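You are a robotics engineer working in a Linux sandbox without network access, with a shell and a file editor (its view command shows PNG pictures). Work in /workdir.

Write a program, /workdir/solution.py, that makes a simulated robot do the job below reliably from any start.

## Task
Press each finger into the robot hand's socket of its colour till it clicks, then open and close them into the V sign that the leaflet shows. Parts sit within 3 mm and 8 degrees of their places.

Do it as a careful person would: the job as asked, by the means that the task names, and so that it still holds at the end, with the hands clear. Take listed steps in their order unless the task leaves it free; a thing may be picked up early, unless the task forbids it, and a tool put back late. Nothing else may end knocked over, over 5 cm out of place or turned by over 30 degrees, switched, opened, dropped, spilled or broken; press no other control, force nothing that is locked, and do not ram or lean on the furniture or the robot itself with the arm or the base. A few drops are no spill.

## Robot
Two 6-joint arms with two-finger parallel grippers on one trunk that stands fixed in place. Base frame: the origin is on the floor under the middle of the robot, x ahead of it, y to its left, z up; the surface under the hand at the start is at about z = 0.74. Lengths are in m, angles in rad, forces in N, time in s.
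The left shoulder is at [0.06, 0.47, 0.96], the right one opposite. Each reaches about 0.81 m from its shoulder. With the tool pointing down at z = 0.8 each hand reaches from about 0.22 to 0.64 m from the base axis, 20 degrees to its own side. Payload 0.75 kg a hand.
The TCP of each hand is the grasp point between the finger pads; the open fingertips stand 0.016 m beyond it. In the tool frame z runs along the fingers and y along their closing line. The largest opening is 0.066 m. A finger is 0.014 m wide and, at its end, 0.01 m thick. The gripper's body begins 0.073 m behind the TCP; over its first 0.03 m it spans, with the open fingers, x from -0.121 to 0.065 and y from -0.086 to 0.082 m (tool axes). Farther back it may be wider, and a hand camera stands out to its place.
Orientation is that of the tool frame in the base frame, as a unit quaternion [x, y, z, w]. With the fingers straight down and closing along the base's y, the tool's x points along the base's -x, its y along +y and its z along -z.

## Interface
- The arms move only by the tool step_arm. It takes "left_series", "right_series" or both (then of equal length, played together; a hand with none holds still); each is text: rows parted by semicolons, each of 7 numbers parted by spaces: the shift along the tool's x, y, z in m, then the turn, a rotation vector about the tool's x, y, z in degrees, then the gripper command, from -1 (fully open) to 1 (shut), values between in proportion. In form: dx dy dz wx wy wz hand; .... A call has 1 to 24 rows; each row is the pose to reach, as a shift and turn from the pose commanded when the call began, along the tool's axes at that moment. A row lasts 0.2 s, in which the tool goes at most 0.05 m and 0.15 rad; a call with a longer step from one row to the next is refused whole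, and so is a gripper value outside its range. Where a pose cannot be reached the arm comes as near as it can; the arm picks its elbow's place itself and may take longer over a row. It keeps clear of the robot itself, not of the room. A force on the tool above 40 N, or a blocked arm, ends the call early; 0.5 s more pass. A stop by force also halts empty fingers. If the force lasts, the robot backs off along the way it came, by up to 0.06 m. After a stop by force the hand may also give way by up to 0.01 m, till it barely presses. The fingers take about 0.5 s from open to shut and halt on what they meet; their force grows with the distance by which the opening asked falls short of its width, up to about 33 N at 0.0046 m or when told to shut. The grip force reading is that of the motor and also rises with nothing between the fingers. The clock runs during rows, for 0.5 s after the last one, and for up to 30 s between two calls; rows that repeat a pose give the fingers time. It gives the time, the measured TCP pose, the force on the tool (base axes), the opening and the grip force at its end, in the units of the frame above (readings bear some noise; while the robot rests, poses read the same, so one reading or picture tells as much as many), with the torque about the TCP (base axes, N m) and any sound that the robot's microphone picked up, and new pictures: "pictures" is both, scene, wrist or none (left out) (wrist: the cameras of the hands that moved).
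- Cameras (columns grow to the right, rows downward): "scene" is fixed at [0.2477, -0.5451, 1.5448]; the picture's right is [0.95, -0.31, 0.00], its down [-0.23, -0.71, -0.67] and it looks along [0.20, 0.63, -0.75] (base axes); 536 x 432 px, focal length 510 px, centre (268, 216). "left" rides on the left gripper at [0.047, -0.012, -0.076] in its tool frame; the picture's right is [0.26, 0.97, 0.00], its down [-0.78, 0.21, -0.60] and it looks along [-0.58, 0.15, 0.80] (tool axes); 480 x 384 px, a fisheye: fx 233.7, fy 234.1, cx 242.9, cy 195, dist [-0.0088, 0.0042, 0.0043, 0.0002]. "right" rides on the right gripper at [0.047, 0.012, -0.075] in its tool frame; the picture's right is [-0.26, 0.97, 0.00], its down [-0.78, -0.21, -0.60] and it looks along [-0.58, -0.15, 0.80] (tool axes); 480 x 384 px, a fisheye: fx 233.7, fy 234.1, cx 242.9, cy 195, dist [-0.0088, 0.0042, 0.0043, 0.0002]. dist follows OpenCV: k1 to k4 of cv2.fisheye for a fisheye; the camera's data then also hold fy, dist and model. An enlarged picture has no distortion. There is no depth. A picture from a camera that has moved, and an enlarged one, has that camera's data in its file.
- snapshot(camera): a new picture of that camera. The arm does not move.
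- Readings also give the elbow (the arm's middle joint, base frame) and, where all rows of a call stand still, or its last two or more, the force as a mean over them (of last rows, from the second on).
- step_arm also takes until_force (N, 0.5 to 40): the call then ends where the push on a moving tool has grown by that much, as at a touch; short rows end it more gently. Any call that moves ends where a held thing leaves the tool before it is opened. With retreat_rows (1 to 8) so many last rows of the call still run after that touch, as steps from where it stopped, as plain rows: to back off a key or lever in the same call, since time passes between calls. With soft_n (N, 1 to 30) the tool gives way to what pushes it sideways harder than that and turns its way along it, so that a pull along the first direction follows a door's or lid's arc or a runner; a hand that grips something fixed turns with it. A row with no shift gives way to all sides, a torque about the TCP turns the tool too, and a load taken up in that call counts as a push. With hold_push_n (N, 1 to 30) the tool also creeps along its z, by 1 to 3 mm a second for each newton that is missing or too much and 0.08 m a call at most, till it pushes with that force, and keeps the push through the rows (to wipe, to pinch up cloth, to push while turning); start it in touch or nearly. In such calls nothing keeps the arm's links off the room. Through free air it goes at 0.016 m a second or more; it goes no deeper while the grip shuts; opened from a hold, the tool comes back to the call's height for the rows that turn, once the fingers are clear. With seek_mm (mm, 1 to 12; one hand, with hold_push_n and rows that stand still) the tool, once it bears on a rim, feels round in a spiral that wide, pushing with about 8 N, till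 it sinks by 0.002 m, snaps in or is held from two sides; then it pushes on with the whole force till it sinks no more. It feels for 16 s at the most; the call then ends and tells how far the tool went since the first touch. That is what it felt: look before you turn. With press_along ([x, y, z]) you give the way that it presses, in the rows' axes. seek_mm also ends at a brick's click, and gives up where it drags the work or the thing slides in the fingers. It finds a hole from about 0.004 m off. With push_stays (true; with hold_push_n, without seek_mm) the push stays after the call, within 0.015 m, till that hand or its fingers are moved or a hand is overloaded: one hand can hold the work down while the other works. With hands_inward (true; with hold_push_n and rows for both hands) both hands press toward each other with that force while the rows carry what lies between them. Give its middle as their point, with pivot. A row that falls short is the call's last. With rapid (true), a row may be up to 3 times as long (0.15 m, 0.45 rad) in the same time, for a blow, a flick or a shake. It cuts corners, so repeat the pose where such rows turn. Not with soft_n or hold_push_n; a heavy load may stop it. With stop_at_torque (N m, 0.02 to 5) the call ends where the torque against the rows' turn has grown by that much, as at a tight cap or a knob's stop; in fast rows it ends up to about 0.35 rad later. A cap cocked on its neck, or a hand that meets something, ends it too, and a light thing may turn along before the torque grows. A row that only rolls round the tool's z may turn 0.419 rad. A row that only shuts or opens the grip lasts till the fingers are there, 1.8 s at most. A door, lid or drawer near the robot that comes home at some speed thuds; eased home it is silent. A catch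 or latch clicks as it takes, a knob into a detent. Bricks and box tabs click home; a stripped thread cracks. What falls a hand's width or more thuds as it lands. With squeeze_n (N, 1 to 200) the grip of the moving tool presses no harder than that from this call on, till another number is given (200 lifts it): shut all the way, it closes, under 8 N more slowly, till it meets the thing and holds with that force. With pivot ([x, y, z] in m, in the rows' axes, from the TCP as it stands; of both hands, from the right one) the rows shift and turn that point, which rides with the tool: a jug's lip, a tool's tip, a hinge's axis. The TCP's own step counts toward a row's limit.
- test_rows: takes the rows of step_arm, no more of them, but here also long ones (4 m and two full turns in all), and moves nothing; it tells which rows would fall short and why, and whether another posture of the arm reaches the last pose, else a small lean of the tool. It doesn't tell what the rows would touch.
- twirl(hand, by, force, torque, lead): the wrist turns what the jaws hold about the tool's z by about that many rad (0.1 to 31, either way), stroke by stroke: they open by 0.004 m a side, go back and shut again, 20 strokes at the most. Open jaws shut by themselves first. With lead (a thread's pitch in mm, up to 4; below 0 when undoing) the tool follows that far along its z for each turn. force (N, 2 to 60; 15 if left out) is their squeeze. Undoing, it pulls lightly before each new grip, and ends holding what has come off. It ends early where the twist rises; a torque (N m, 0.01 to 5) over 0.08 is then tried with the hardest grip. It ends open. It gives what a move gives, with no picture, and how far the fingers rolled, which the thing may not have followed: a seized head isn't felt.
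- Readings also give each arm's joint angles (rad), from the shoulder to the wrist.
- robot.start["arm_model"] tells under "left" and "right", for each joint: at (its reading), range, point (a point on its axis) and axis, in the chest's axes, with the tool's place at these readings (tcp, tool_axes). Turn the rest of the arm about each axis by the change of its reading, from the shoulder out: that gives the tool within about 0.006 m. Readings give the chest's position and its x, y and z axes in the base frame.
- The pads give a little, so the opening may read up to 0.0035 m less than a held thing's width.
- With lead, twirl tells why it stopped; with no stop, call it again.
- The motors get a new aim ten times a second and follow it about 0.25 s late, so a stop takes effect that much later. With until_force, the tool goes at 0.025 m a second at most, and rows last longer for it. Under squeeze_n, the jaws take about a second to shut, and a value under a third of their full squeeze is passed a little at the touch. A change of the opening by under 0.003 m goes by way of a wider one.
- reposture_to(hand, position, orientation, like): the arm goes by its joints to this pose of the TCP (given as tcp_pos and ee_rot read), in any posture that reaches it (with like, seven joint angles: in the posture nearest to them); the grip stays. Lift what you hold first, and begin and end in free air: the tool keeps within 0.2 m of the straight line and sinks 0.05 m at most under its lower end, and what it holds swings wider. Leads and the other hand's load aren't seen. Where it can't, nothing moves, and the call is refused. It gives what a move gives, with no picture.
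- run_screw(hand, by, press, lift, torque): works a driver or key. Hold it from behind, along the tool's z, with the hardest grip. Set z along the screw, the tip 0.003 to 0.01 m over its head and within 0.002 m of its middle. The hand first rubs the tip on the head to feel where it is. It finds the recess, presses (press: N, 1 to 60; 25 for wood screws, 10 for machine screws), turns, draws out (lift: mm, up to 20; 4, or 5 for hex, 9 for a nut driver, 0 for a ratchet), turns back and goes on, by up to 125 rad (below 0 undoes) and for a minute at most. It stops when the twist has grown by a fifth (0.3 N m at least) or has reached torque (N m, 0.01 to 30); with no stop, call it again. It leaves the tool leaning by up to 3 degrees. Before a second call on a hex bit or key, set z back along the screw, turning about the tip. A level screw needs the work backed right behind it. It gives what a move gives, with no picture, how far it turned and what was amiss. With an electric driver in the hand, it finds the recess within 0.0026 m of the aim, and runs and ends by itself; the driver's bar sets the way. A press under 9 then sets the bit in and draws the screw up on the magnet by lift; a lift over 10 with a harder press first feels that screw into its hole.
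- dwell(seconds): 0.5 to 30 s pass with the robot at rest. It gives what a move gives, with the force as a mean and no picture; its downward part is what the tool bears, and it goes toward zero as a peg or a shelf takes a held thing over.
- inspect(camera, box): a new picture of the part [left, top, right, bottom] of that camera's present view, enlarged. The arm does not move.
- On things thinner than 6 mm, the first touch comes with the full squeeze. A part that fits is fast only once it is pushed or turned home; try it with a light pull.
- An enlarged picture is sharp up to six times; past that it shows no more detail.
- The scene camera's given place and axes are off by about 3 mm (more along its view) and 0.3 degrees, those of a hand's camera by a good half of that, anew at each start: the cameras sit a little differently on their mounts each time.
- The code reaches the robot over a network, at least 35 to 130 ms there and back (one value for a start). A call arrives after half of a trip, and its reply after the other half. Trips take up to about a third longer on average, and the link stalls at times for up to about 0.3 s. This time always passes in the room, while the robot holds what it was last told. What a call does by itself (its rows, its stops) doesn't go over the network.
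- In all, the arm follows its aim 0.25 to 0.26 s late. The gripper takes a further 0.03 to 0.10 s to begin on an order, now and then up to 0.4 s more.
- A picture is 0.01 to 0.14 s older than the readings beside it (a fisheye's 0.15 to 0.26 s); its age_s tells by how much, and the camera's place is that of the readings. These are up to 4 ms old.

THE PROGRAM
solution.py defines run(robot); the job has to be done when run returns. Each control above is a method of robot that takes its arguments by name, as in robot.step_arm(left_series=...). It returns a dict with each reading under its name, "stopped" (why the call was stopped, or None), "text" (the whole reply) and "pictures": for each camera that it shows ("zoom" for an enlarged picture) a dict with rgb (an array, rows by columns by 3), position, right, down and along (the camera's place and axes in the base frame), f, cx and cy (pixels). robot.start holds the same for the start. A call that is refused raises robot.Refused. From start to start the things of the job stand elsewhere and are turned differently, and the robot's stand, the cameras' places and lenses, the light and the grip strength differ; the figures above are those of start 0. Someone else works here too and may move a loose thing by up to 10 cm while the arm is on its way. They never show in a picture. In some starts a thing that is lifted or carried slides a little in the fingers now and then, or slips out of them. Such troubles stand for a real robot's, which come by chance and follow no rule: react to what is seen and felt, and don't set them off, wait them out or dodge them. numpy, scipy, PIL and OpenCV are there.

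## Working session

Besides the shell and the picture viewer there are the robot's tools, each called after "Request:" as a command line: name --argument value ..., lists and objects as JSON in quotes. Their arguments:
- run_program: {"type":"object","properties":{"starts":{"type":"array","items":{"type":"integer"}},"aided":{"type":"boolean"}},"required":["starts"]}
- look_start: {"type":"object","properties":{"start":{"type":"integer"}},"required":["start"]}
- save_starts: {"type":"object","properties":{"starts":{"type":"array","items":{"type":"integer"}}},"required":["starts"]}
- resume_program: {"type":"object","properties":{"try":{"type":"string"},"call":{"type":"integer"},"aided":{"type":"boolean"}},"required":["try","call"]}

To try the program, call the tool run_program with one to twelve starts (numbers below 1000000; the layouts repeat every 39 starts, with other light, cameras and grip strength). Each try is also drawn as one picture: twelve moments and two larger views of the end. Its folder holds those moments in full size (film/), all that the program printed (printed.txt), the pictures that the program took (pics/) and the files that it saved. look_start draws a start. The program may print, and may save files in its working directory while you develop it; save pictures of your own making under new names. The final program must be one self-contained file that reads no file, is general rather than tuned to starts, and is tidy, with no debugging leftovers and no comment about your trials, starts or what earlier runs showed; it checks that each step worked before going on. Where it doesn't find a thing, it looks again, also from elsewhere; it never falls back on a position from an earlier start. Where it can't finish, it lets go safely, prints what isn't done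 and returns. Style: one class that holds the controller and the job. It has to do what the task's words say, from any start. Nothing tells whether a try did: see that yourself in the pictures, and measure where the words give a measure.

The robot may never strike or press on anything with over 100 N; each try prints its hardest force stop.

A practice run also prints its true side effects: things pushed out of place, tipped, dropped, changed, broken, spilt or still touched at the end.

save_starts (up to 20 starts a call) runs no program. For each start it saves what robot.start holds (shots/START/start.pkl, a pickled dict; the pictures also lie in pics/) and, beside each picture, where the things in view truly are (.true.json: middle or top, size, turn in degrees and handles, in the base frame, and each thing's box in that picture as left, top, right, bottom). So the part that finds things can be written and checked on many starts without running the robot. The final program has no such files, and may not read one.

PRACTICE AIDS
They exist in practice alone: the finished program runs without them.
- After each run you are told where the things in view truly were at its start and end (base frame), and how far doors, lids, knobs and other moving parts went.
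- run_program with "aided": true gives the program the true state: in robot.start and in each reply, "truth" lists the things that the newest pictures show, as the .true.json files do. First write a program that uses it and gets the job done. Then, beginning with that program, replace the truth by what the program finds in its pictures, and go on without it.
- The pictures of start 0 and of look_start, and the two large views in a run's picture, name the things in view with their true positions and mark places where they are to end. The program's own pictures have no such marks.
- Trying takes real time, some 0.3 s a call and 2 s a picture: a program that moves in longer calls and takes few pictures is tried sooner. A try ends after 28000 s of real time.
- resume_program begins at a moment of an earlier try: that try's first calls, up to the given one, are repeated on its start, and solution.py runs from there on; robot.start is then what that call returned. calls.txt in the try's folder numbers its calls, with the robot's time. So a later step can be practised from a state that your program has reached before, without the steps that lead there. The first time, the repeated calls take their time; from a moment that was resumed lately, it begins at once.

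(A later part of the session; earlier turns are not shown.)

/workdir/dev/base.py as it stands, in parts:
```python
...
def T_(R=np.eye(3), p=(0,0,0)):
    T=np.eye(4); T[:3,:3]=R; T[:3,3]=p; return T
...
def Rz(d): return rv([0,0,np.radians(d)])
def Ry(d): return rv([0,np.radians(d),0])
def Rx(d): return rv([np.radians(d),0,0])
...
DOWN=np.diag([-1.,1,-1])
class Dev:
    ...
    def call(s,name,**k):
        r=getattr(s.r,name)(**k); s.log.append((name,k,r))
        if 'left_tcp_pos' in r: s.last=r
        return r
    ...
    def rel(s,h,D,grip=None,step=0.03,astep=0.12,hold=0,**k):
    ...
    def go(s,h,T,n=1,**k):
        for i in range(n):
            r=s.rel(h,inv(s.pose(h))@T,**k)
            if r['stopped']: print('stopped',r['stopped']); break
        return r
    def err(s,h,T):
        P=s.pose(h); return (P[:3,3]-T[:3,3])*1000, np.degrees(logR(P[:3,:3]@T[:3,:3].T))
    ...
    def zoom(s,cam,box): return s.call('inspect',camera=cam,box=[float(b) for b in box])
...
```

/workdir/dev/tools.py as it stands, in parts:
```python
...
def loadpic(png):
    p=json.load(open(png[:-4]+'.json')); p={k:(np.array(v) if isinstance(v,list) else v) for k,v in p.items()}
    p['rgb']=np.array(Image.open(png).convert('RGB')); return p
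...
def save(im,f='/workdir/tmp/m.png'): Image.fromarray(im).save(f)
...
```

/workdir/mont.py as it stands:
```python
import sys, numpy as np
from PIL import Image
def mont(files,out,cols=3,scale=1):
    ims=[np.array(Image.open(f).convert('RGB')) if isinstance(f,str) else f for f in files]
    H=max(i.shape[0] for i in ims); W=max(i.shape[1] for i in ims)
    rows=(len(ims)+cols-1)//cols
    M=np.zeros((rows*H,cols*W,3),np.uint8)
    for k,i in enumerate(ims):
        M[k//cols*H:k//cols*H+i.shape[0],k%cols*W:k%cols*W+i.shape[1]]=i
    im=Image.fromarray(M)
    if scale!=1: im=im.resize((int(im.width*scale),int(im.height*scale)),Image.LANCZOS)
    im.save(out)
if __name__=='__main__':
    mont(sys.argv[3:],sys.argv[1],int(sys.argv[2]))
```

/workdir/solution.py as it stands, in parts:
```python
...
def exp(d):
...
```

View /workdir/tmp/m.png

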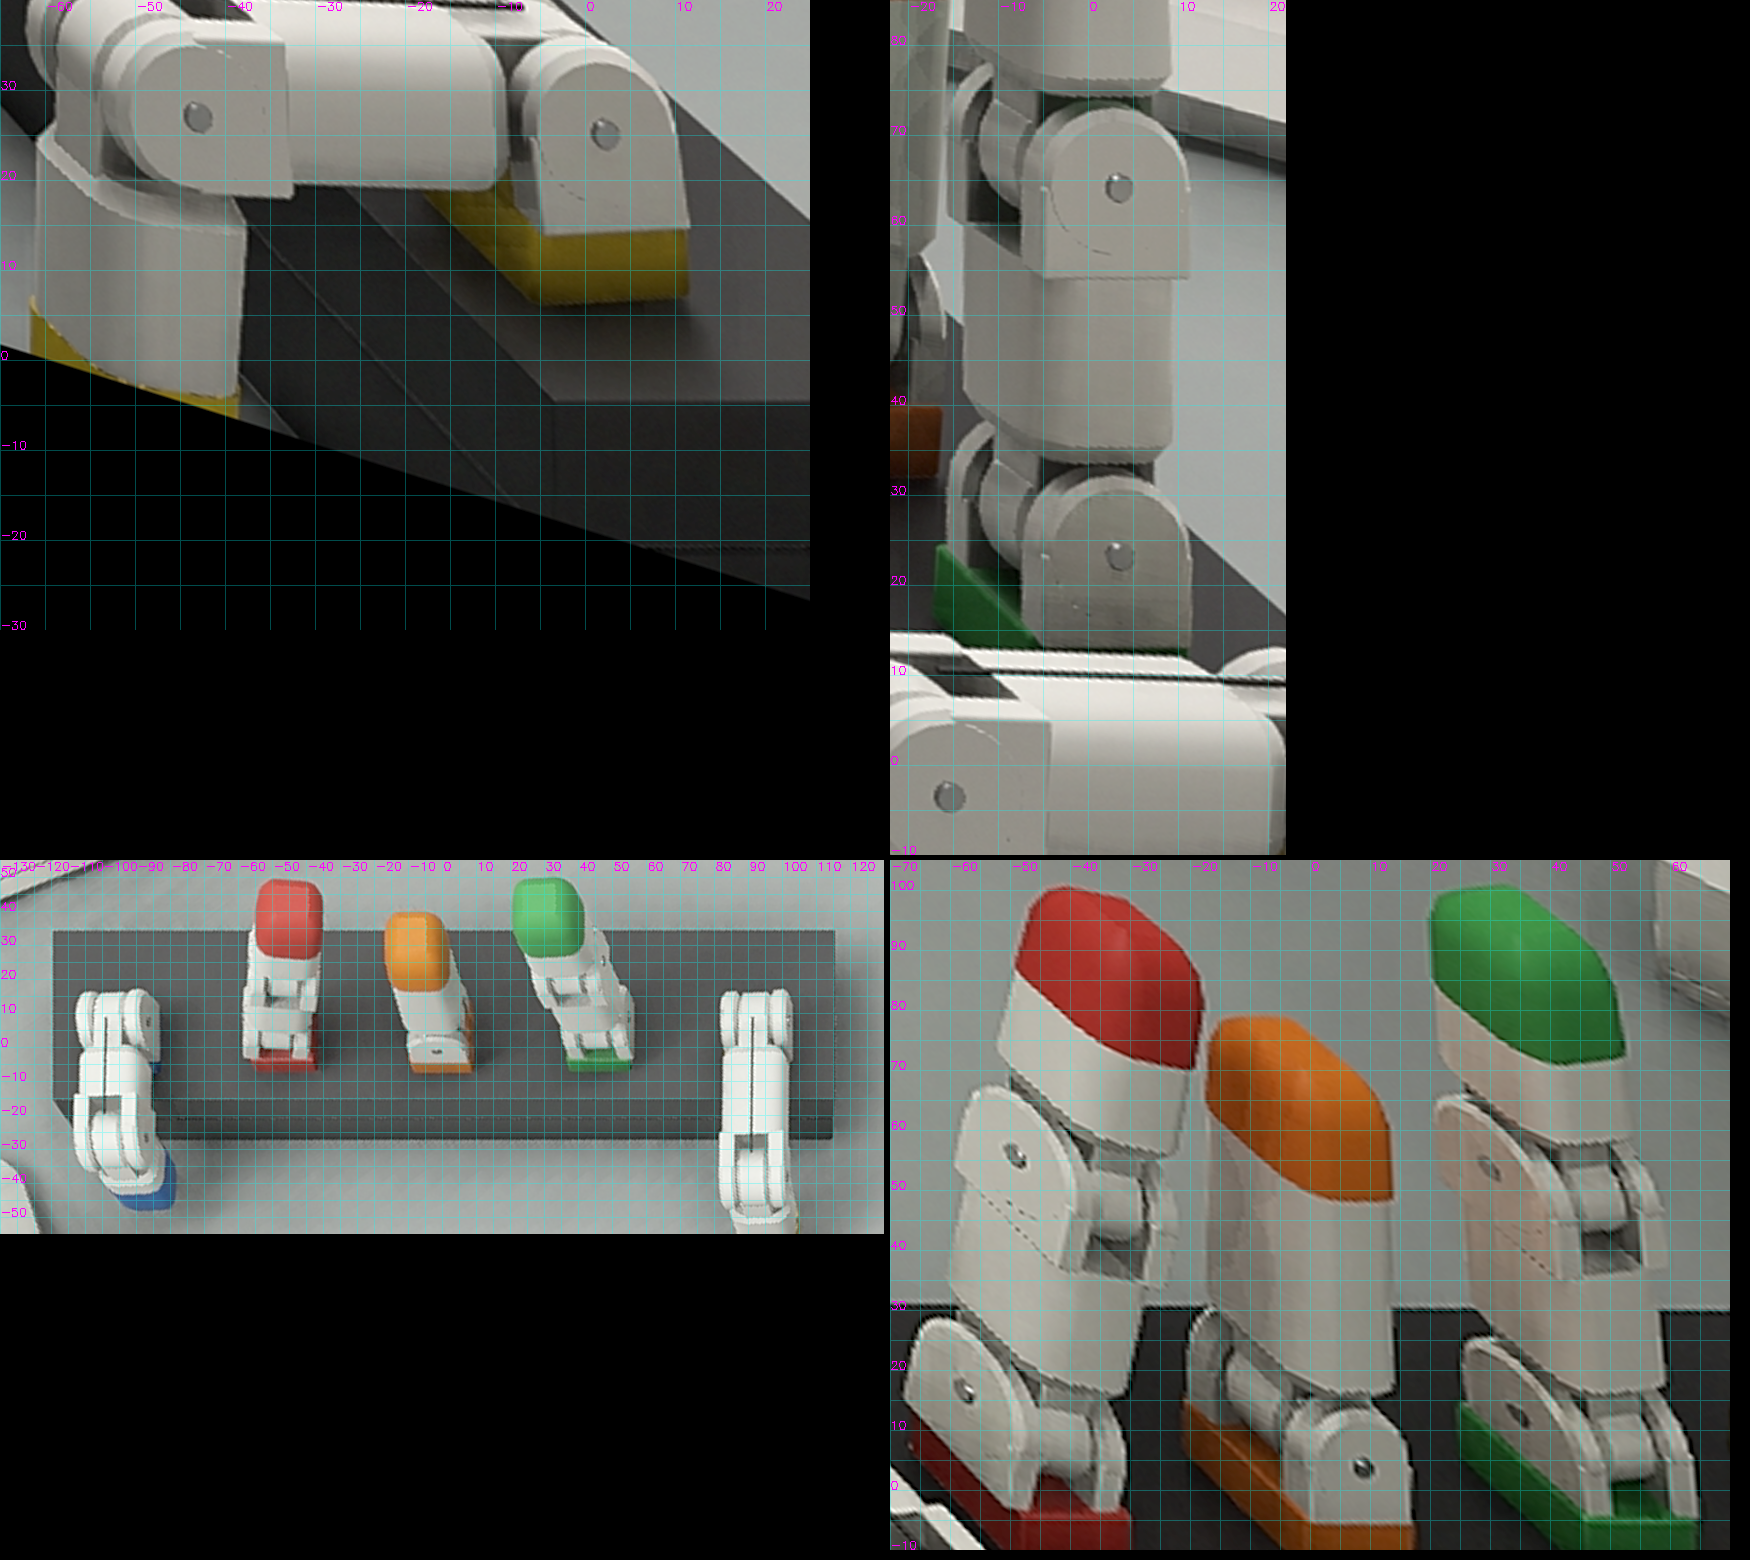

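```bash
cd /workdir; mkdir -p src; cat > src/a_geometry.py <<'E'
import itertools
from types import SimpleNamespace

import cv2
import numpy as np
from scipy.spatial import ConvexHull
from scipy.spatial.transform import Rotation

MM = 0.001
DEG = np.pi / 180
X, Y, Z = np.eye(3)


# ---------------------------------------------------------------- poses

def pose(turn=(0, 0, 0), at=(0, 0, 0)):
    """4 x 4 pose from a rotation vector and a position."""
    T = np.eye(4)
    T[:3, :3] = cv2.Rodrigues(np.asarray(turn, float))[0]
    T[:3, 3] = at
    return T


def shift(x=0.0, y=0.0, z=0.0):
    T = np.eye(4)
    T[:3, 3] = x, y, z
    return T


def spin(axis, degrees):
    return pose(axis * degrees * DEG)


def inv(T):
    U = np.eye(4)
    U[:3, :3] = T[:3, :3].T
    U[:3, 3] = -U[:3, :3] @ T[:3, 3]
    return U


def carry(T, points):
    return np.asarray(points) @ T[:3, :3].T + T[:3, 3]


def turn_of(T):
    return Rotation.from_matrix(T[:3, :3]).as_rotvec()


def unit(v):
    return v / np.maximum(np.linalg.norm(v, axis=-1, keepdims=True), 1e-12)


def between(A, B, t):
    """The pose a share t of the way from A to B."""
    D = inv(A) @ B
    return A @ pose(turn_of(D) * t, D[:3, 3] * t)


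def apart(A, B):
    """Distance and angle between two poses."""
    D = inv(A) @ B
    return np.linalg.norm(D[:3, 3]), np.linalg.norm(turn_of(D))


def heading(T):
    return np.degrees(np.arctan2(T[1, 0], T[0, 0]))

E
cat > src/b_shapes.py <<'E'

# ---------------------------------------------------------------- shapes (drawn in mm)

WHITE, BLACK, SHADE, RED, ORANGE, YELLOW, GREEN, BLUE, UNKNOWN = range(9)


def outline(half_x, half_y, radius=0.0, steps=4):
    """Corner points of a rounded rectangle, counter-clockwise."""
    points = []
    for k, (sx, sy) in enumerate([(1, 1), (-1, 1), (-1, -1), (1, -1)]):
        for a in np.radians(90 * k + np.linspace(0, 90, steps + 1 if radius else 1)):
            points.append([sx * (half_x - radius) + radius * np.cos(a), sy * (half_y - radius) + radius * np.sin(a)])
    return np.array(points)


def circle(radius, steps=24):
    a = np.arange(steps) * 2 * np.pi / steps
    return radius * np.c_[np.cos(a), np.sin(a)]


def stack(*layers, at=(0, 0)):
    """Points of (outline, height) layers."""
    return np.vstack([np.c_[points + at, np.full(len(points), z)] for points, z in layers])


def prism(points, z0, z1, at=(0, 0)):
    return stack((points, z0), (points, z1), at=at)


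def edge_samples(a, b, normals, tones, spacing):
    """Rows of point, direction, the two faces' normals, inner and outer tone and share of the length."""
    length = np.linalg.norm(b - a)
    n = max(1, round(length / spacing))
    return [np.r_[a + (b - a) * (i + 0.5) / n, (b - a) / length, *normals, *tones, length / n] for i in range(n)]


def solid(points, tone, sharp=False, spacing=1.5):
    """A convex solid. Its silhouette counts as an edge, and so do its creases if it is sharp."""
    points = np.asarray(points, float) * MM
    hull = ConvexHull(points)
    rows = []
    for i, near in enumerate(hull.neighbors):
        for k, j in enumerate(near):
            if j > i and hull.equations[i, :3] @ hull.equations[j, :3] < 0.9999:
                a, b = points[np.delete(hull.simplices[i], k)]
                rows += edge_samples(a, b, hull.equations[[i, j], :3], (tone, UNKNOWN), spacing * MM)
    middle = (points.min(0) + points.max(0)) / 2
    return SimpleNamespace(planes=np.unique(hull.equations.round(7), axis=0), middle=middle, tone=tone, sharp=sharp,
                           radius=np.linalg.norm(points - middle, axis=1).max(), edges=np.array(rows), marks=[])


def mark(host, points, normal, inside, outside, spacing=1.5, slope=0.0):
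    """Draws a closed line (counter-clockwise about normal) on a solid; slope leans its face inward."""
    points = np.asarray(points, float) * MM
    for a, b in zip(points, np.roll(points, -1, 0)):
        outward = unit(np.cross(b - a, normal))
        host.marks += edge_samples(a, b, (unit(normal - slope * outward), outward), (inside, outside), spacing * MM)


def body(*solids):
    """A rigid group of solids with all their edge samples in one table."""
    rows = [np.c_[table, np.full((len(table), 3), (i, kind, s.sharp))]
            for i, s in enumerate(solids) for kind, table in enumerate((s.edges, s.marks)) if len(table)]
    t = np.vstack(rows)
    return SimpleNamespace(solids=solids, point=t[:, :3], direction=t[:, 3:6], n1=t[:, 6:9], n2=t[:, 9:12],
                           inside=t[:, 12].astype(int), outside=t[:, 13].astype(int), length=t[:, 14],
                           owner=t[:, 15].astype(int), drawn=t[:, 16] > 0, sharp=t[:, 17] > 0)

E
cat > src/d_vision.py <<'E'

# ---------------------------------------------------------------- matching shapes to pictures

GREY = np.ones(3) / 3
TINTS = {RED: (1, -0.5, -0.5), ORANGE: (1, -0.15, -0.85), YELLOW: (0.55, 0.45, -1), GREEN: (-0.65, 1, -0.35),
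         BLUE: (-0.8, -0.2, 1)}
CHANNELS = np.array([TINTS.get(tone, GREY) for tone in range(9)], np.float32)


def camera_pose(picture):
    u, _, vt = np.linalg.svd(np.column_stack([picture["right"], picture["down"], picture["along"]]))
    T = shift(*picture["position"])
    T[:3, :3] = u @ vt
    return T


def project(picture, points):
    """Pixel positions of points given in the camera's frame."""
    flat, depth = points[..., :2], points[..., 2:]
    if picture.get("model") == "fisheye":
        angle = np.arctan2(np.linalg.norm(flat, axis=-1, keepdims=True), depth)
        ideal = unit(flat) * angle * np.polyval([*picture["dist"][::-1], 1], angle ** 2)
    else:
        ideal = flat / np.maximum(depth, 1e-4)
    return ideal * [picture["f"], picture.get("fy", picture["f"])] + [picture["cx"] - 0.5, picture["cy"] - 0.5]


def first_hit(scene, rays, skip=None, grow=None):
    """Range and tone of the first solid that each unit ray from the camera meets. scene: (body, pose) pairs."""
    reach, tone = np.full(len(rays), np.inf), np.full(len(rays), UNKNOWN)
    for b, (thing, T) in enumerate(scene):
        eye, local = inv(T)[:3, 3], rays @ T[:3, :3]
        margin = grow[b] if grow else 0.0
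        for i, s in enumerate(thing.solids):
            to = s.middle - eye
            near = to @ to - (local @ to) ** 2 < (s.radius + 2 * margin) ** 2
            if skip is not None:
                near &= (skip[0] != b) | (skip[1] != i)
            near = np.flatnonzero(near)
            rate = local[near] @ s.planes[:, :3].T
            t = (margin - s.planes[:, :3] @ eye - s.planes[:, 3]) / np.where(np.abs(rate) < 1e-9, 1e-9, rate)
            enter = np.where(rate < 0, t, -np.inf).max(1, initial=-np.inf)
            leave = np.where(rate >= 0, t, np.inf).min(1, initial=np.inf)
            hit = (enter < leave) & (leave > 0) & (enter < reach[near])
            reach[near[hit]], tone[near[hit]] = enter[hit], s.tone
    return reach, tone


def visible_edges(picture, scene, blockers=(), most=900):
    """Samples of the scene's edges that the picture should show, each with the contrast to expect across it."""
    rows = []
    for b, (thing, T) in enumerate(scene):
        view = unit(inv(T)[:3, 3] - thing.point)
        f1, f2 = (thing.n1 * view).sum(1), (thing.n2 * view).sum(1)
        rim = (f1 * f2 < 0) & ~thing.drawn
        crease = thing.sharp & ~thing.drawn & (np.minimum(f1, f2) > 0.15) & ((thing.n1 * thing.n2).sum(1) < 0.8)
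        i = np.flatnonzero(rim | crease | thing.drawn & (f1 > 0.2))
        outward = np.where(thing.drawn[i, None], thing.n2[i], thing.n1[i] + thing.n2[i])
        rows.append(np.c_[thing.point[i], carry(T, thing.point[i]), thing.direction[i] @ T[:3, :3].T,
                          outward @ T[:3, :3].T, thing.length[i], np.full(len(i), b), thing.owner[i], thing.inside[i],
                          thing.outside[i], rim[i], crease[i]])
    t = np.vstack(rows)
    pixel = project(picture, t[:, 3:6])
    height, width = picture["rgb"].shape[:2]
    keep = np.flatnonzero((t[:, 5] > 0.01) & (pixel > 3).all(1) & (pixel < [width - 4, height - 4]).all(1))
    keep = keep[::max(1, len(keep) // (2 * most))]
    t, pixel = t[keep], pixel[keep]
    point, link, owner = t[:, 3:6], t[:, 13].astype(int), t[:, 14].astype(int)
    inside, outside, rim, crease = t[:, 15].astype(int), t[:, 16].astype(int), t[:, 17] > 0, t[:, 18] > 0
    ray, distance = unit(point), np.linalg.norm(point, axis=1)
    across = unit(np.cross(ray, t[:, 6:9]))
    across *= np.where((across * t[:, 9:12]).sum(1) < 0, -1, 1)[:, None]
    step = np.maximum(0.4 * MM, distance / picture["f"])[:, None]
    beyond, tone = first_hit(scene, unit(point + step * across), (link, owner))
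    within, _ = first_hit(scene, unit(point - step * across), (link, owner))
    seen = within > distance - 1.0 * MM
    outside = np.where(rim, tone, np.where(crease, inside, outside))
    seen &= ~(rim & (outside == inside) & ((beyond < distance + 3 * MM) | (inside != WHITE)))
    if blockers:
        screen, _ = first_hit(blockers, ray, grow=[1.0 * MM] * len(blockers))
        seen &= screen > distance - 1.5 * MM
        outside = np.where(rim & (screen < beyond), BLACK, outside)
        seen &= (inside != BLACK) | ~np.isfinite(screen)
    tangent = project(picture, point + 0.1 * MM * t[:, 6:9]) - pixel
    normal = unit(tangent[:, ::-1] * [1, -1])
    normal *= np.where((normal * (project(picture, point + 0.1 * MM * across) - pixel)).sum(1) < 0, -1, 1)[:, None]

    tinted_in, tinted_out = np.isin(inside, list(TINTS)), np.isin(outside, list(TINTS))
    channel = np.where(tinted_in, inside, np.where(tinted_out, outside, WHITE))
    rise = np.select([tinted_in, tinted_out, inside == outside, np.isin(inside, (BLACK, SHADE)), outside == BLACK],
                     [-1, 1, 0, 1, -1], 0)
    trust = np.select([tinted_in | tinted_out, rise != 0, outside == UNKNOWN], [2.0, 1.0, 0.6], 0.4)
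    weight = trust * t[:, 12] * np.linalg.norm(tangent, axis=1) / (0.1 * MM)
    i = np.flatnonzero(seen & (weight > 0))
    return SimpleNamespace(local=t[i, :3], link=link[i], pixel=pixel[i], normal=normal[i], channel=channel[i],
                           rise=rise[i], weight=weight[i])


def gradients(picture, blur):
    """Gradient of each tone's channel; a clear step gives about 1 or more."""
    cache = picture.setdefault("gradients", {})
    if blur not in cache:
        rgb = cv2.GaussianBlur(picture["rgb"].astype(np.float32), (0, 0), blur)
        level = 0.5 * cv2.dilate(rgb.max(2), np.ones((7, 7))) + 0.25 * np.percentile(rgb, 95) + 5
        gain = (16 * np.hypot(blur, 0.8) / level)[..., None]
        cache[blur] = [cv2.Sobel(rgb, cv2.CV_32F, dx, 1 - dx, scale=1 / 8) @ CHANNELS.T * gain for dx in (1, 0)]
    return cache[blur]


def contrast(picture, edges, offsets, blur):
    """Contrast of the expected kind at each edge sample moved by its offsets (samples x offsets x 2)."""
    at = edges.pixel[:, None] + offsets
    height, width = picture["rgb"].shape[:2]
    u, v = np.clip(at[..., 0], 0, width - 1.001), np.clip(at[..., 1], 0, height - 1.001)
    i, j, channel = v.astype(int), u.astype(int), edges.channel[:, None]
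    a, b = v - i, u - j
    gx, gy = [(g[i, j, channel] * (1 - b) + g[i, j + 1, channel] * b) * (1 - a)
              + (g[i + 1, j, channel] * (1 - b) + g[i + 1, j + 1, channel] * b) * a for g in gradients(picture, blur)]
    nx, ny, rise = edges.normal[:, :1], edges.normal[:, 1:], edges.rise[:, None]
    over, askew = gx * nx + gy * ny, np.abs(gx * ny - gy * nx)
    value = np.where(rise == 0, np.abs(over), over * rise) - 0.7 * askew
    return np.maximum(value, 0) * (u == at[..., 0]) * (v == at[..., 1])


def best_slide(picture, edges, span, stride=2):
    """The slide in pixels, up to span, that lays the edges best on the picture, and its score (0 to 1)."""
    if len(edges.weight) < 10:
        return np.zeros(2), 0.0
    some = SimpleNamespace(**{k: v[::max(1, len(v) // 300)] for k, v in vars(edges).items()})
    steps = np.arange(-(span // stride), span // stride + 1) * stride
    slides = np.array(list(itertools.product(steps, steps)), float)
    value = contrast(picture, some, slides[None], 0.75 * stride)
    score = some.weight @ (value / (value + 0.6)) / some.weight.sum()
    best = np.argmax(score * (1 - 0.06 * np.linalg.norm(slides, axis=1) / max(span, 1)))
    return slides[best], score[best]


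def nearest_edges(picture, edges, span):
    """How far along its normal each sample finds its edge, and how sure that is."""
    steps = np.linspace(-span, span, 2 * int(min(2 * span, 14)) + 1)
    value = contrast(picture, edges, steps[None, :, None] * edges.normal[:, None], 0.7 if span < 6 else 1.5)
    left, mid, right = value[:, :-2], value[:, 1:-1], value[:, 2:]
    strength = mid / (mid + 0.6) * (mid > left) * (mid >= right)
    i, k = np.arange(len(mid)), np.argmax(strength * np.exp(-0.8 * (steps[1:-1] / span) ** 2), 1)
    fine = 0.5 * (right - left)[i, k] / np.maximum((2 * mid - left - right)[i, k], 1e-6)
    return steps[k + 1] + np.clip(fine, -0.5, 0.5) * (steps[1] - steps[0]), strength[i, k]


def fit(views, spread, span=0, start=None):
    """Fits parameters so that the shapes' edges lie on those of the pictures.

    views: (picture, build, blockers), where build(parameters) gives (body, pose in the camera's frame) pairs.
    spread: how far each parameter may be from 0. span: how far in pixels the first view is searched.
    Gives the parameters, their standard errors and the share of the edges that were found.
    """
    spread = np.asarray(spread, float)
    x = np.zeros(len(spread)) if start is None else np.array(start, float)
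    stages = [9, 9, 6, 6, 4, 3, 2.5, 2.5]
    share, found, error = 0.0, 0.0, spread
    edges = [None] * len(views)
    for stage, reach in enumerate(([0] if span else []) + stages):
        rows = []
        for v, (picture, build, blockers) in enumerate(views[:1] if reach == 0 else views):
            def pixels(parameters):
                poses = np.array([T for _, T in build(parameters)])[e.link]
                return project(picture, np.einsum("nij,nj->ni", poses[:, :3, :3], e.local) + poses[:, :3, 3])

            if edges[v] is None or stage in (1, 3, 6):
                edges[v] = visible_edges(picture, build(x), blockers)
            e = edges[v]
            if len(e.weight) < 10:
                continue
            e.pixel = pixels(x)
            J = np.stack([((pixels(x + d) - e.pixel) * e.normal).sum(1) for d in np.diag(spread * 1e-3)], 1) * 1e3
            if reach == 0:
                gap, strength = e.normal @ best_slide(picture, e, span, 2 if span < 40 else 3)[0], 0.05
            else:
                gap, strength = nearest_edges(picture, e, reach)
            rows.append(np.c_[J, gap, e.weight * strength / 25, e.weight, strength + 0 * gap])
        if not rows:
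            return SimpleNamespace(x=x, error=spread, share=0.0, found=0.0)
        t = np.vstack(rows)
        J, gap, weight = t[:, :-4], t[:, -4], t[:, -3]
        move = np.zeros(len(x))
        for _ in range(4):
            w = weight / (1 + ((gap - J @ move) / (0.3 * (reach or 1000))) ** 2) ** 2
            H = J.T * w @ J + np.eye(len(x))
            move = np.linalg.solve(H, J.T @ (w * gap) - x / spread)
        x = x + move * spread
        found = t[:, -2] @ ((np.abs(gap - J @ move) < 1.2) & (t[:, -1] > 0.25))
        share, error = found / t[:, -2].sum(), spread * np.sqrt(np.diag(np.linalg.inv(H)))
    return SimpleNamespace(x=x, error=error, share=share, found=found)

E
cat > dev/pm.py <<'E'
# parametric models, for measuring only
exec(open('/workdir/src/a_geometry.py').read()); exec(open('/workdir/src/b_shapes.py').read()); exec(open('/workdir/src/d_vision.py').read())
HP=dict(bx=50,by=13,br=4,bh=16,py=13,pz=52,wx=21,wz=82,wy=12,cz=100,cr=30,cr2=32,fz=140,fr=36,tz=145,px=76,pyy=68,pr=11,pe=151,ix=66,iy=58,
  sb=7.7,sf=4.6,sy=6,sc=1.2,tx=58,ty=-34,tt=60,tb=12,th=16,dz=8,dr=5)
def socket(host,x,y,z,P):
    o=np.array([[P['sf'],-P['sy']],[P['sb'],P['sy']],[-P['sb'],P['sy']],[-P['sf'],-P['sy']]])
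    c=P['sc']; i=o+np.array([[-0.775*c,c],[-1.29*c,-c],[1.29*c,-c],[0.775*c,c]])
    mark(host,stack((o,z),at=(x,y)),Z,WHITE,WHITE)
    mark(host,stack((i,z-c),at=(x,y)),Z,SHADE,WHITE,slope=1.0)
def dot(host,x,y,z,tone,P):
    c=circle(P['dr'],16); mark(host,np.c_[x+c[:,0],np.full(16,y-0.3),z+c[:,1]],-Y,tone,WHITE)
def hand_body(P=HP):
    bar=solid(prism(outline(P['bx'],P['by'],P['br']),-P['bh'],0),WHITE,True,2)
    for x,t in zip((-36,-12,12,36),(BLUE,GREEN,YELLOW,RED)): socket(bar,x,0,0,P); dot(bar,x,-P['by'],-P['dz'],t,P)
    tb=solid(prism(outline(P['tb'],P['tb'],4),-P['tt']-P['th'],-P['tt'],at=(P['tx'],P['ty'])),WHITE,True,2)
    socket(tb,P['tx'],P['ty'],-P['tt'],P); dot(tb,P['tx'],P['ty']-P['tb'],-P['tt']-P['dz'],ORANGE,P)
    palm=solid(stack((outline(P['bx'],P['py'],3,2),-P['bh']),(outline(P['bx'],P['py'],3,2),-P['pz']),(outline(P['wx'],P['py'],3,2),-P['wz'])),WHITE,False,4)
    wrist=solid(prism(outline(P['wx'],P['wy'],3,2),-P['cz'],-P['wz']),WHITE,False,4)
    col=solid(stack((circle(P['cr']-2,32),-P['cz']),(circle(P['cr'],32),-P['cz']-2),(circle(P['cr2'],32),-P['fz'])),BLACK,False,4)
    fl=solid(prism(circle(P['fr'],32),-P['tz'],-P['fz']),BLACK,False,4)
    po=outline(P['px'],P['pyy'],P['pr'])
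    plate=solid(stack((po,-156),(po,-P['pe']),(outline(P['ix'],P['iy'],1,2),-P['tz'])),WHITE,False,4)
    arm=solid(stack((np.array([[20,-13],[48,10],[P['tx']+12,P['ty']+10],[P['tx']+12,P['ty']-10],[P['tx']-10,P['ty']-12]]),-P['tt']-P['th']),(np.array([[20,-13],[48,10],[P['tx']+12,P['ty']+10],[P['tx']+12,P['ty']-10],[P['tx']-10,P['ty']-12]]),-P['tt']-P['th']-7)),WHITE,False,6)
    return body(bar,tb,palm,wrist,col,fl,plate,arm)
FP=dict(cx=9.5,cy=9,ch=8,cr=1,kx=9.5,ki=6,kr=8,lx=9,ly=8,lr=4,l0=10.5,mx=9.5,mi=6,mr=8,tx=8.5,ty=8,tr=4,cap=17,dome=7,top=4.5,
   L_blue=35,L_green=41,L_yellow=45,L_red=40,T_blue=29,T_green=35,T_yellow=37,T_red=35,T_orange=53)
SPLAY=dict(blue=-8,green=-7,yellow=-7,red=12,orange=0); TONE=dict(blue=BLUE,green=GREEN,yellow=YELLOW,red=RED,orange=ORANGE)
def cheek(x0,x1,r,low):
    a=np.radians(np.arange(0,181,20)); o=np.vstack([np.c_[r*np.cos(a),r*np.sin(a)],[[-r,low],[r,low]]])
    return prism(o,x0,x1)[:,[2,0,1]]
def hinge(n): return shift(z=0.018)@(spin(Z,-90) if n=='orange' else spin(Y,SPLAY[n]))
def finger_bodies(n,P=FP):
    H=hinge(n); Hm=H.copy(); Hm[:3,3]*=1000
    co=outline(P['cx'],P['cy'],P['cr'],2)
    if n=='orange': co=co[:,::-1]
    peg=np.array([[3.5,-4.5],[5.8,4.5],[-5.8,4.5],[-3.5,-4.5]])
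    base=body(solid(prism(co,0,P['ch']),TONE[n]),solid(prism(peg,-14,0),TONE[n]),*[solid(carry(Hm,cheek(s*P['ki'],s*P['kx'],P['kr'],-10)),WHITE,True) for s in (1,-1)])
    hub=lambda: solid(prism(circle(7,16),-5,5)[:,[2,0,1]],WHITE)
    neck=lambda: solid(prism(outline(5,6),0,P['l0']),WHITE)
    Tn=P['T_'+n]; o=outline(P['tx'],P['ty'],P['tr'])
    capl=[(o,Tn-P['cap']),(o,Tn-P['dome'])]+[(o*(1-(1-P['top']/P['tx'])*(1-np.cos(a))/(1-np.cos(1.2))),Tn-P['dome']+P['dome']*np.sin(a)/np.sin(1.2)) for a in (0.4,0.8,1.2)]
    tip=body(hub(),neck(),solid(prism(o,P['l0'],Tn-P['cap']),WHITE),solid(stack(*capl),TONE[n]))
    if n=='orange': return [base,tip]
    L=P['L_'+n]
    link=body(hub(),neck(),solid(prism(outline(P['lx'],P['ly'],P['lr']),P['l0'],L-10),WHITE),*[solid(cheek(s*P['mi'],s*P['mx'],P['mr'],-10)+[0,0,L],WHITE,True) for s in (1,-1)])
    return [base,link,tip]
def finger_poses(n,T,ang,P=FP):
    A=T@hinge(n)@spin(X,ang[0])
    if n=='orange': return [T,A]
    return [T,A,A@shift(z=P['L_'+n]*MM)@spin(X,ang[1])]
def rack_body(): return body(solid(prism(outline(115,25),-36,0,at=(0,8)),BLACK,False,3))
SLOT=dict(blue=-0.092,red=-0.046,orange=0,green=0.046,yellow=0.092)
def overlay(pic,scene,blockers=(),scale=2):
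    e=visible_edges(pic,scene,blockers,most=3000); im=cv2.resize(pic['rgb'],None,fx=scale,fy=scale,interpolation=cv2.INTER_CUBIC)
    for p,n,c,r in zip(e.pixel,e.normal,e.channel,e.rise):
        q=(p+0.5)*scale-0.5; t=np.array([n[1],-n[0]])*2
        col=(0,255,255) if c!=WHITE else ((255,0,255) if r==0 else (0,255,0))
        cv2.line(im,tuple(np.round((q-t)*16).astype(int)),tuple(np.round((q+t)*16).astype(int)),col,1,cv2.LINE_AA,4)
    return im
E
cat > tmp/f1.py <<'E'
import sys; sys.path.insert(0,'/workdir/dev')
from tools import loadpic,save,mont,glob
from pm import *
import time
np.set_printoptions(precision=3,suppress=True,linewidth=160)
def Zs(run): return [loadpic(f) for f in sorted(glob.glob(f'/workdir/runs/{run}/pics/*zoom.png'))]
B=hand_body(); ims=[]
for run,k,c,yaw in (('006_start24',0,[0.359,0.1],84),('006_start7',0,[0.39,0.074],-147),('006_start20',0,[0.4,0.079],-19),('005_start21',0,[0.436,0.13],-96)):
    p=Zs(run)[k]; T0=inv(camera_pose(p))@pose(Z*yaw*DEG,[*c,0.896])
    t=time.time()
    b=lambda x:[(B,T0@pose(x[:3],x[3:]))]
    r=fit([(p,b,())],[.05]*3+[.01]*3,span=30); print(r.x[:3]/DEG,r.x[3:]*1000,r.error[:3]/DEG,r.error[3:]*1000,r.share,time.time()-t)
    ims.append(overlay(p,b(r.x)))
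mont(ims,'/workdir/tmp/m.png',2)
E
python3 tmp/f1.py
```

```text
[-0.602 -0.421  0.116] [-0.389 -4.151 -4.246] [0.13  0.132 0.202] [0.58  0.836 2.142] 0.7482250368242783 0.4509854316711426
[ 0.615  0.046 -0.673] [ 0.514  5.181 -1.127] [0.166 0.115 0.232] [0.679 1.193 1.367] 0.6961336291858805 0.39529848098754883
[ 0.66  -0.326 -0.353] [1.513 1.601 5.73 ] [0.404 0.142 0.574] [0.341 1.865 0.509] 0.561067929564657 0.363267183303833
[-0.792 -1.18  -1.297] [ 1.091  1.396 -0.389] [0.172 0.142 0.191] [0.162 0.222 0.575] 0.7913910490832106 0.34389328956604004
```

View /workdir/tmp/m.png

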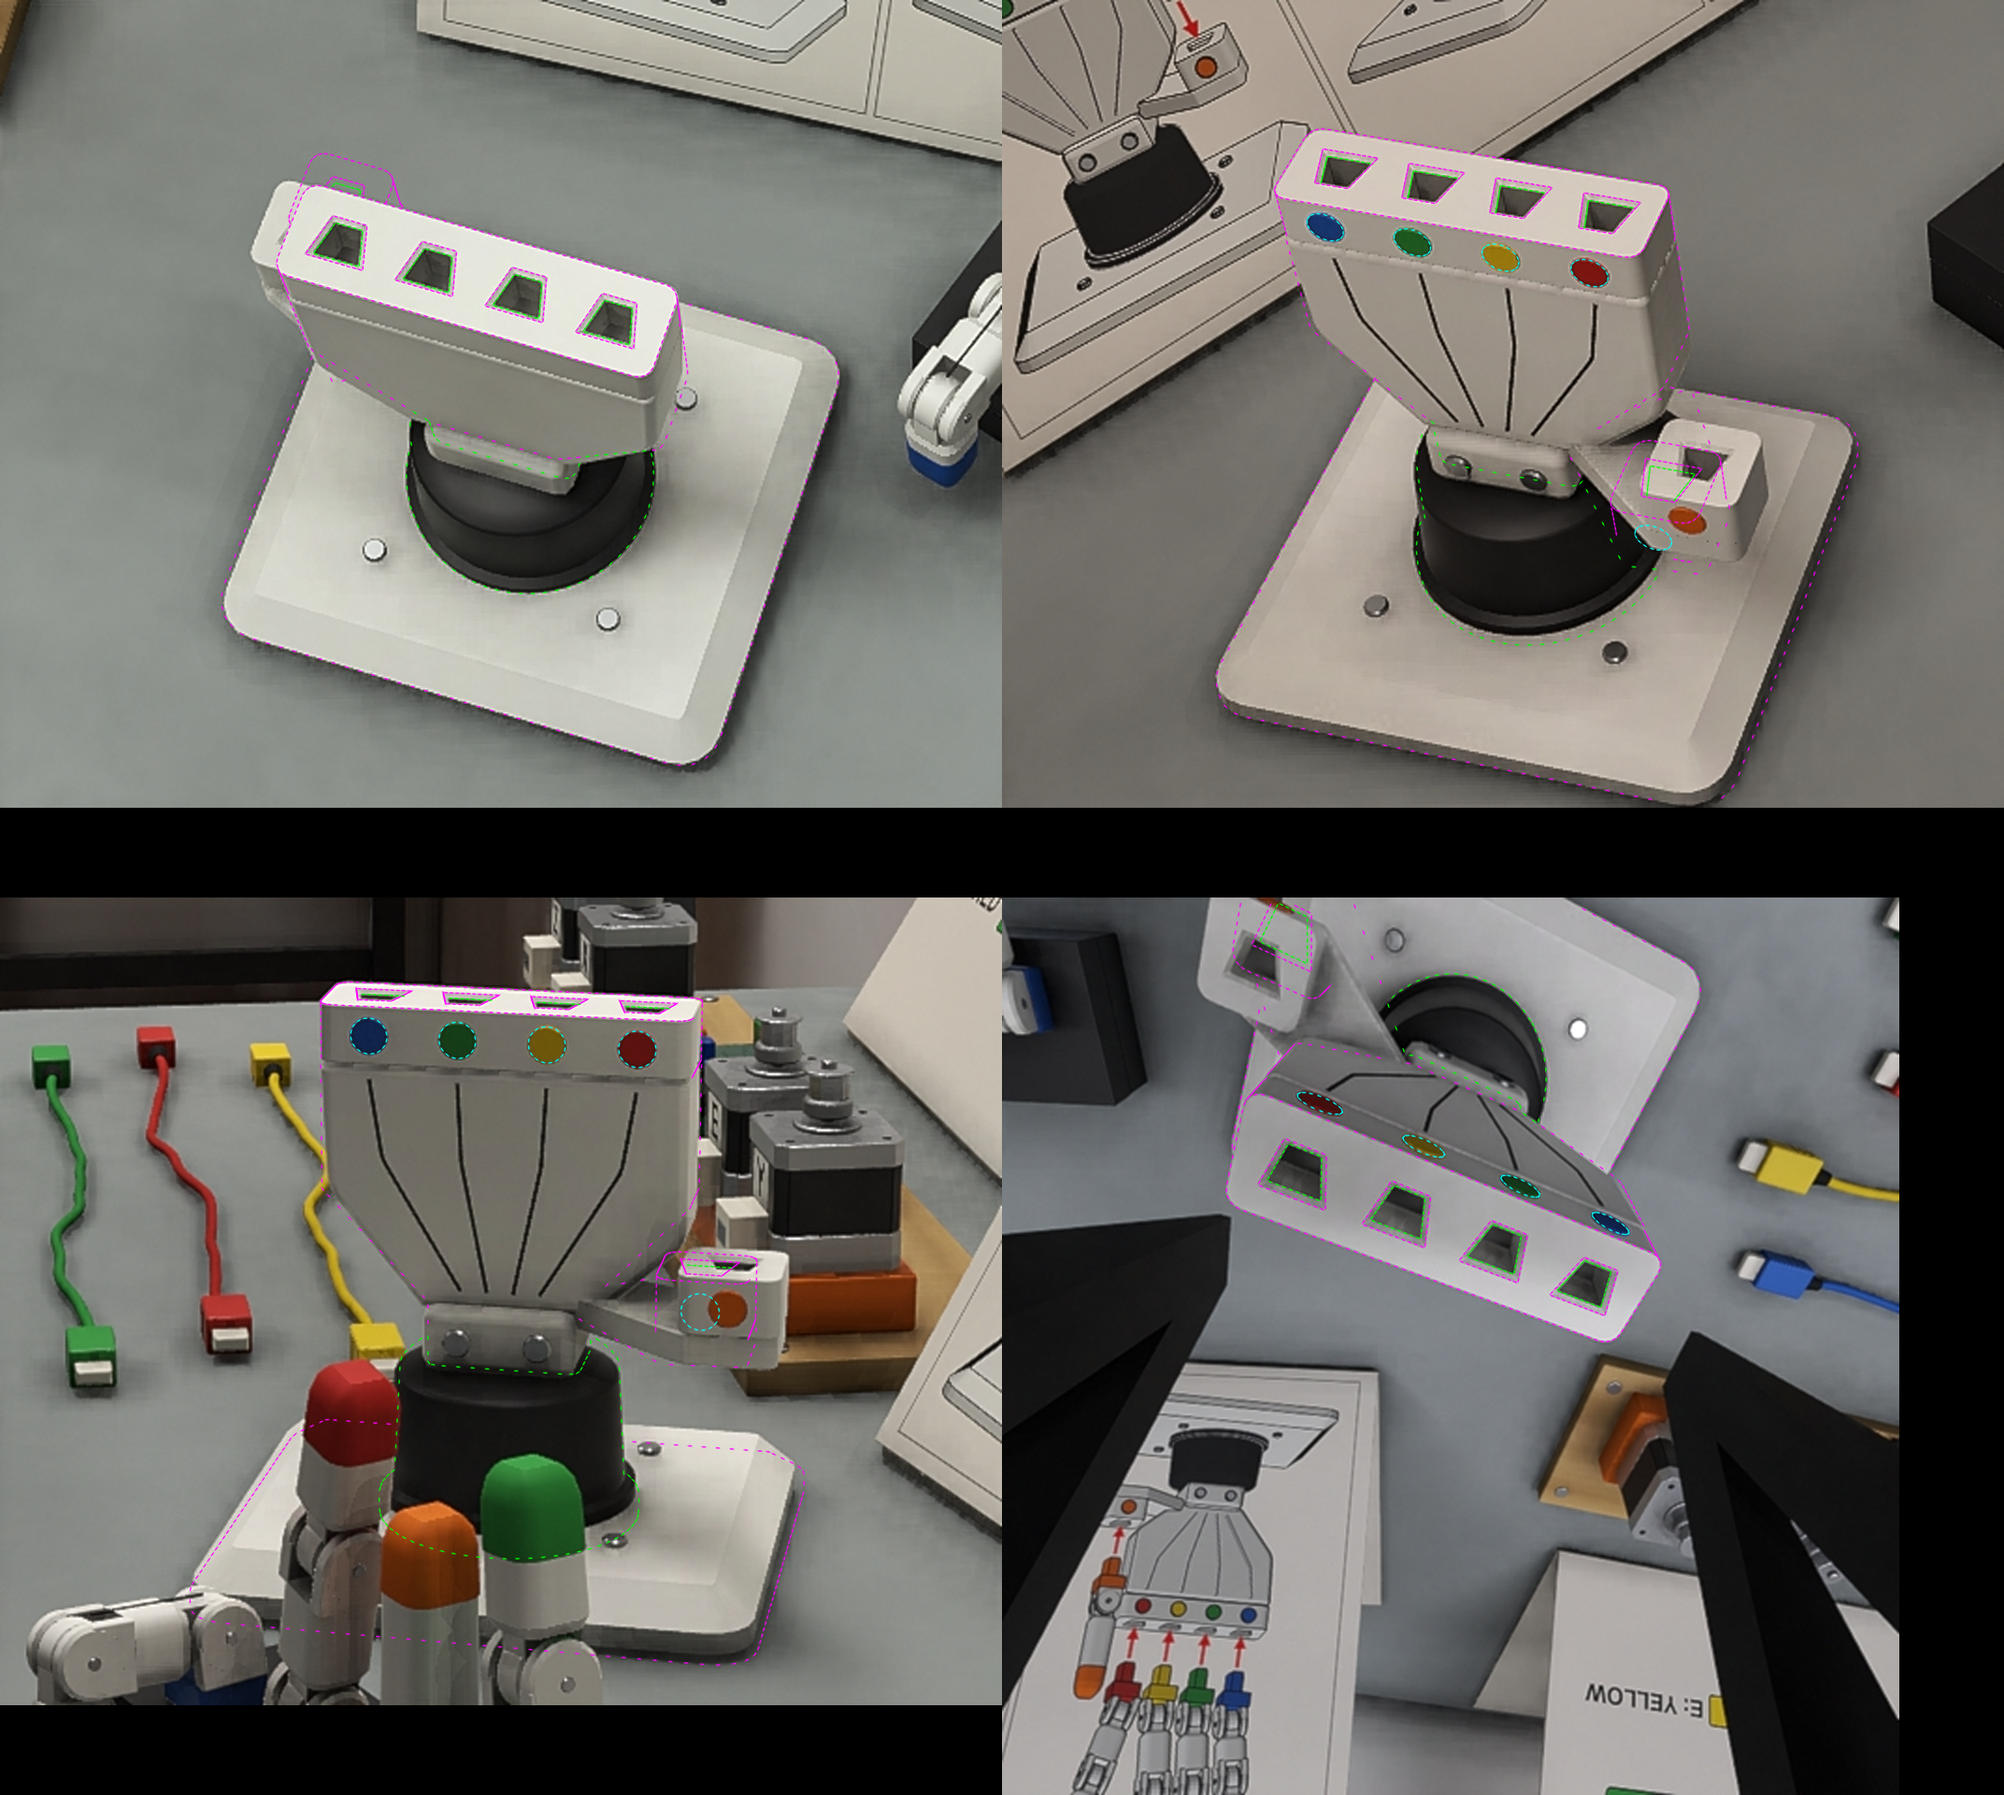

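```bash
cd /workdir; cat > src/e_arm.py <<'E'

# ---------------------------------------------------------------- arm kinematics

def arm_geometry(model, chest):
    """Link lengths, joint senses and ranges of a waist-shoulder-elbow arm with a three-axis wrist."""
    real = [0, 1, 3, 4, 5, 6]
    shoulder, elbow, wrist = np.array(model["point"])[[1, 3, 5]]
    sense = np.sign(model["axis"][0][2])
    upper = np.linalg.norm(elbow - shoulder)
    return SimpleNamespace(real=real, shoulder=shoulder + chest, upper=upper, fore=np.linalg.norm(wrist - elbow),
                           tool=np.linalg.norm(model["tcp"] - wrist), sense=np.array([sense, 1, 1, sense, 1, sense]),
                           crook=np.arccos((elbow - shoulder)[2] / upper) - model["at"][1],
                           limits=np.array(model["range"])[real])


def links(arm, joints):
    """Poses of shoulder, elbow, wrist (before its roll) and tool."""
    q = joints * arm.sense
    shoulder = pose(Z * q[0], arm.shoulder) @ pose(Y * (q[1] + arm.crook))
    elbow = shoulder @ pose(Y * (q[2] - arm.crook), Z * arm.upper)
    wrist = elbow @ pose(Z * q[3], Z * arm.fore) @ pose(Y * q[4])
    return shoulder, elbow, wrist, wrist @ pose(Z * q[5], Z * arm.tool)


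def jacobian(arm, joints):
    """Rows: shift of the TCP, then turn of the tool, in base axes; one column a joint."""
    shoulder, elbow, wrist, tool = links(arm, joints)
    axes = np.array([Z, shoulder[:3, 1], elbow[:3, 1], elbow[:3, 2], wrist[:3, 1], wrist[:3, 2]]) * arm.sense[:, None]
    points = np.array([T[:3, 3] for T in (shoulder, shoulder, elbow, wrist, wrist, wrist)])
    return np.c_[np.cross(axes, tool[:3, 3] - points), axes].T


def postures(arm, T):
    """The elbow-up joint angles within their ranges that put the tool at T."""
    wrist = T[:3, 3] - arm.tool * T[:3, 2] - arm.shoulder
    span = np.linalg.norm(wrist)
    if not abs(arm.upper - arm.fore) < span < arm.upper + arm.fore:
        return []
    bend = np.arccos((span ** 2 - arm.upper ** 2 - arm.fore ** 2) / (2 * arm.upper * arm.fore))
    lean = np.arccos(wrist[2] / span) - np.arctan2(arm.fore * np.sin(bend), arm.upper + arm.fore * np.cos(bend))
    waist = np.arctan2(wrist[1], wrist[0])
    R = (pose(Z * waist) @ pose(Y * (lean + bend)))[:3, :3].T @ T[:3, :3]
    found = []
    for s in (1, -1):
        q = arm.sense * [waist, lean - arm.crook, bend + arm.crook, np.arctan2(s * R[1, 2], s * R[0, 2]),
                         s * np.arccos(np.clip(R[2, 2], -1, 1)), np.arctan2(s * R[2, 1], -s * R[2, 0])]
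        if (q > arm.limits[:, 0]).all() and (q < arm.limits[:, 1]).all():
            found.append(q)
    return found

E
cat >> dev/tools.py <<'E'
import types
K=types.ModuleType('K'); exec(open('/workdir/src/a_geometry.py').read(),K.__dict__); exec(open('/workdir/src/e_arm.py').read(),K.__dict__)
def arms(start): return {h:K.arm_geometry(start['arm_model'][h],np.array(start['chest position'])) for h in ('left','right')}
def joints(r,h): return np.array(r[h+'_joint angles'])[[0,1,3,4,5,6]]
def repo(d,h,T,A):
    qs=K.postures(A[h],T)
    if not qs: print('no ik'); return None
    q=min(qs,key=lambda q:abs(q[3])); like=list(np.insert(q,2,0))
    try: return d.call('reposture_to',hand=h,position=[float(x) for x in T[:3,3]],orientation=[float(x) for x in Rot.from_matrix(T[:3,:3]).as_quat()],like=[float(x) for x in like])
    except d.r.Refused as e: print('refused',e)
E
cat > solution.py <<'E'
import sys; sys.path.insert(0,'/workdir/dev')
from tools import *
def run(robot):
    d=Dev(robot)
    try: exp(d)
    finally: d.save()
def exp(d):
    A=arms(d.r.start); print(A['left'])
    H=d.thing('printed robot hand'); th=d.thing('printed thumb')
    repo(d,'right',T_(DOWN,[0.3,-0.45,1.08]),A)
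    T=T_(DOWN,[0.40,0.15,1.02]); r=repo(d,'left',T,A); print(r['text'][:100])
    def rep(tag):
        q=joints(d.last,'left'); qc=K.postures(A['left'],T)[0]; J=K.jacobian(A['left'],q)
        print(tag,'t%.1f'%d.last['clock'],'dq',np.round((qc-q)*1000).astype(int),'tau',np.round(J.T@np.r_[d.last['left_force'],d.last['left_moment']],2),'e',d.err('left',T)[0])
    rep('repo')
    for i in range(4): d.call('dwell',seconds=0.5+i*0.5); rep('dwell')
    for i in range(3): d.rel('left',np.eye(4)); rep('still')
    for v in ([.03,0,0],[-.03,0,0],[0,.03,0],[0,-.03,0],[0,0,.03],[0,0,-.03]):
        d.rel('left',T_(p=v)); T=T@T_(p=v); rep(str(v)); d.call('dwell',seconds=1.0); rep('dwell'); d.rel('left',np.eye(4),hold=4); rep('still')
    c=np.array(H['centre']); c[2]=0.896
    for roll,tilt,az,h in ((0,0,0,.08),(60,0,0,.06),(120,0,0,.06),(-60,0,0,.06),(-120,0,0,.05),(180,0,0,.05),(0,35,-20,.06),(-60,35,-80,.06),(140,30,-40,.06),(-30,65,-45,.08)):
        R=Rz(az)@Ry(-tilt)@Rz(roll-az)@DOWN
        T=T_(R,c-R[:,2]*h)
        repo(d,'left',T_(R,T[:3,3]+[0,0,0.06]),A)
        if repo(d,'left',T,A):
            d.call('dwell',seconds=0.5); d.zoom('left',[125,25,355,255])
    repo(d,'left',T_(DOWN,[0.3,0.45,1.08]),A)
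    c=np.array(th['centre']); c[2]=0.82; R0=Rz(th['yaw'])
    for x,roll,tilt,h,g in ((-.07,90,10,.09,-1),(0.0,90,45,.07,-1),(.07,90,45,.07,-1),(-.07,90,65,.08,-1),(.07,-90,50,.07,-1),(.07,0,0,.08,-1),(-.04,0,0,.08,-1),(.05,180,0,.08,-1),(0,90,0,.2,0.45),(0,90,0,.2,1)):
        R=R0@Rx(tilt)@Rz(roll)@DOWN
        T=T_(R,c+R0@[x,-0.01,0]-R[:,2]*h)
        repo(d,'right',T_(R,T[:3,3]+[0,0,0.1]),A)
        if repo(d,'right',T,A):
            d.rel('right',np.eye(4),grip=g,hold=2); d.zoom('right',[125,45,355,275])
        d.go('right',T_(R,T[:3,3]+[0,0,0.1]))
E
```

```text
(no output)
```

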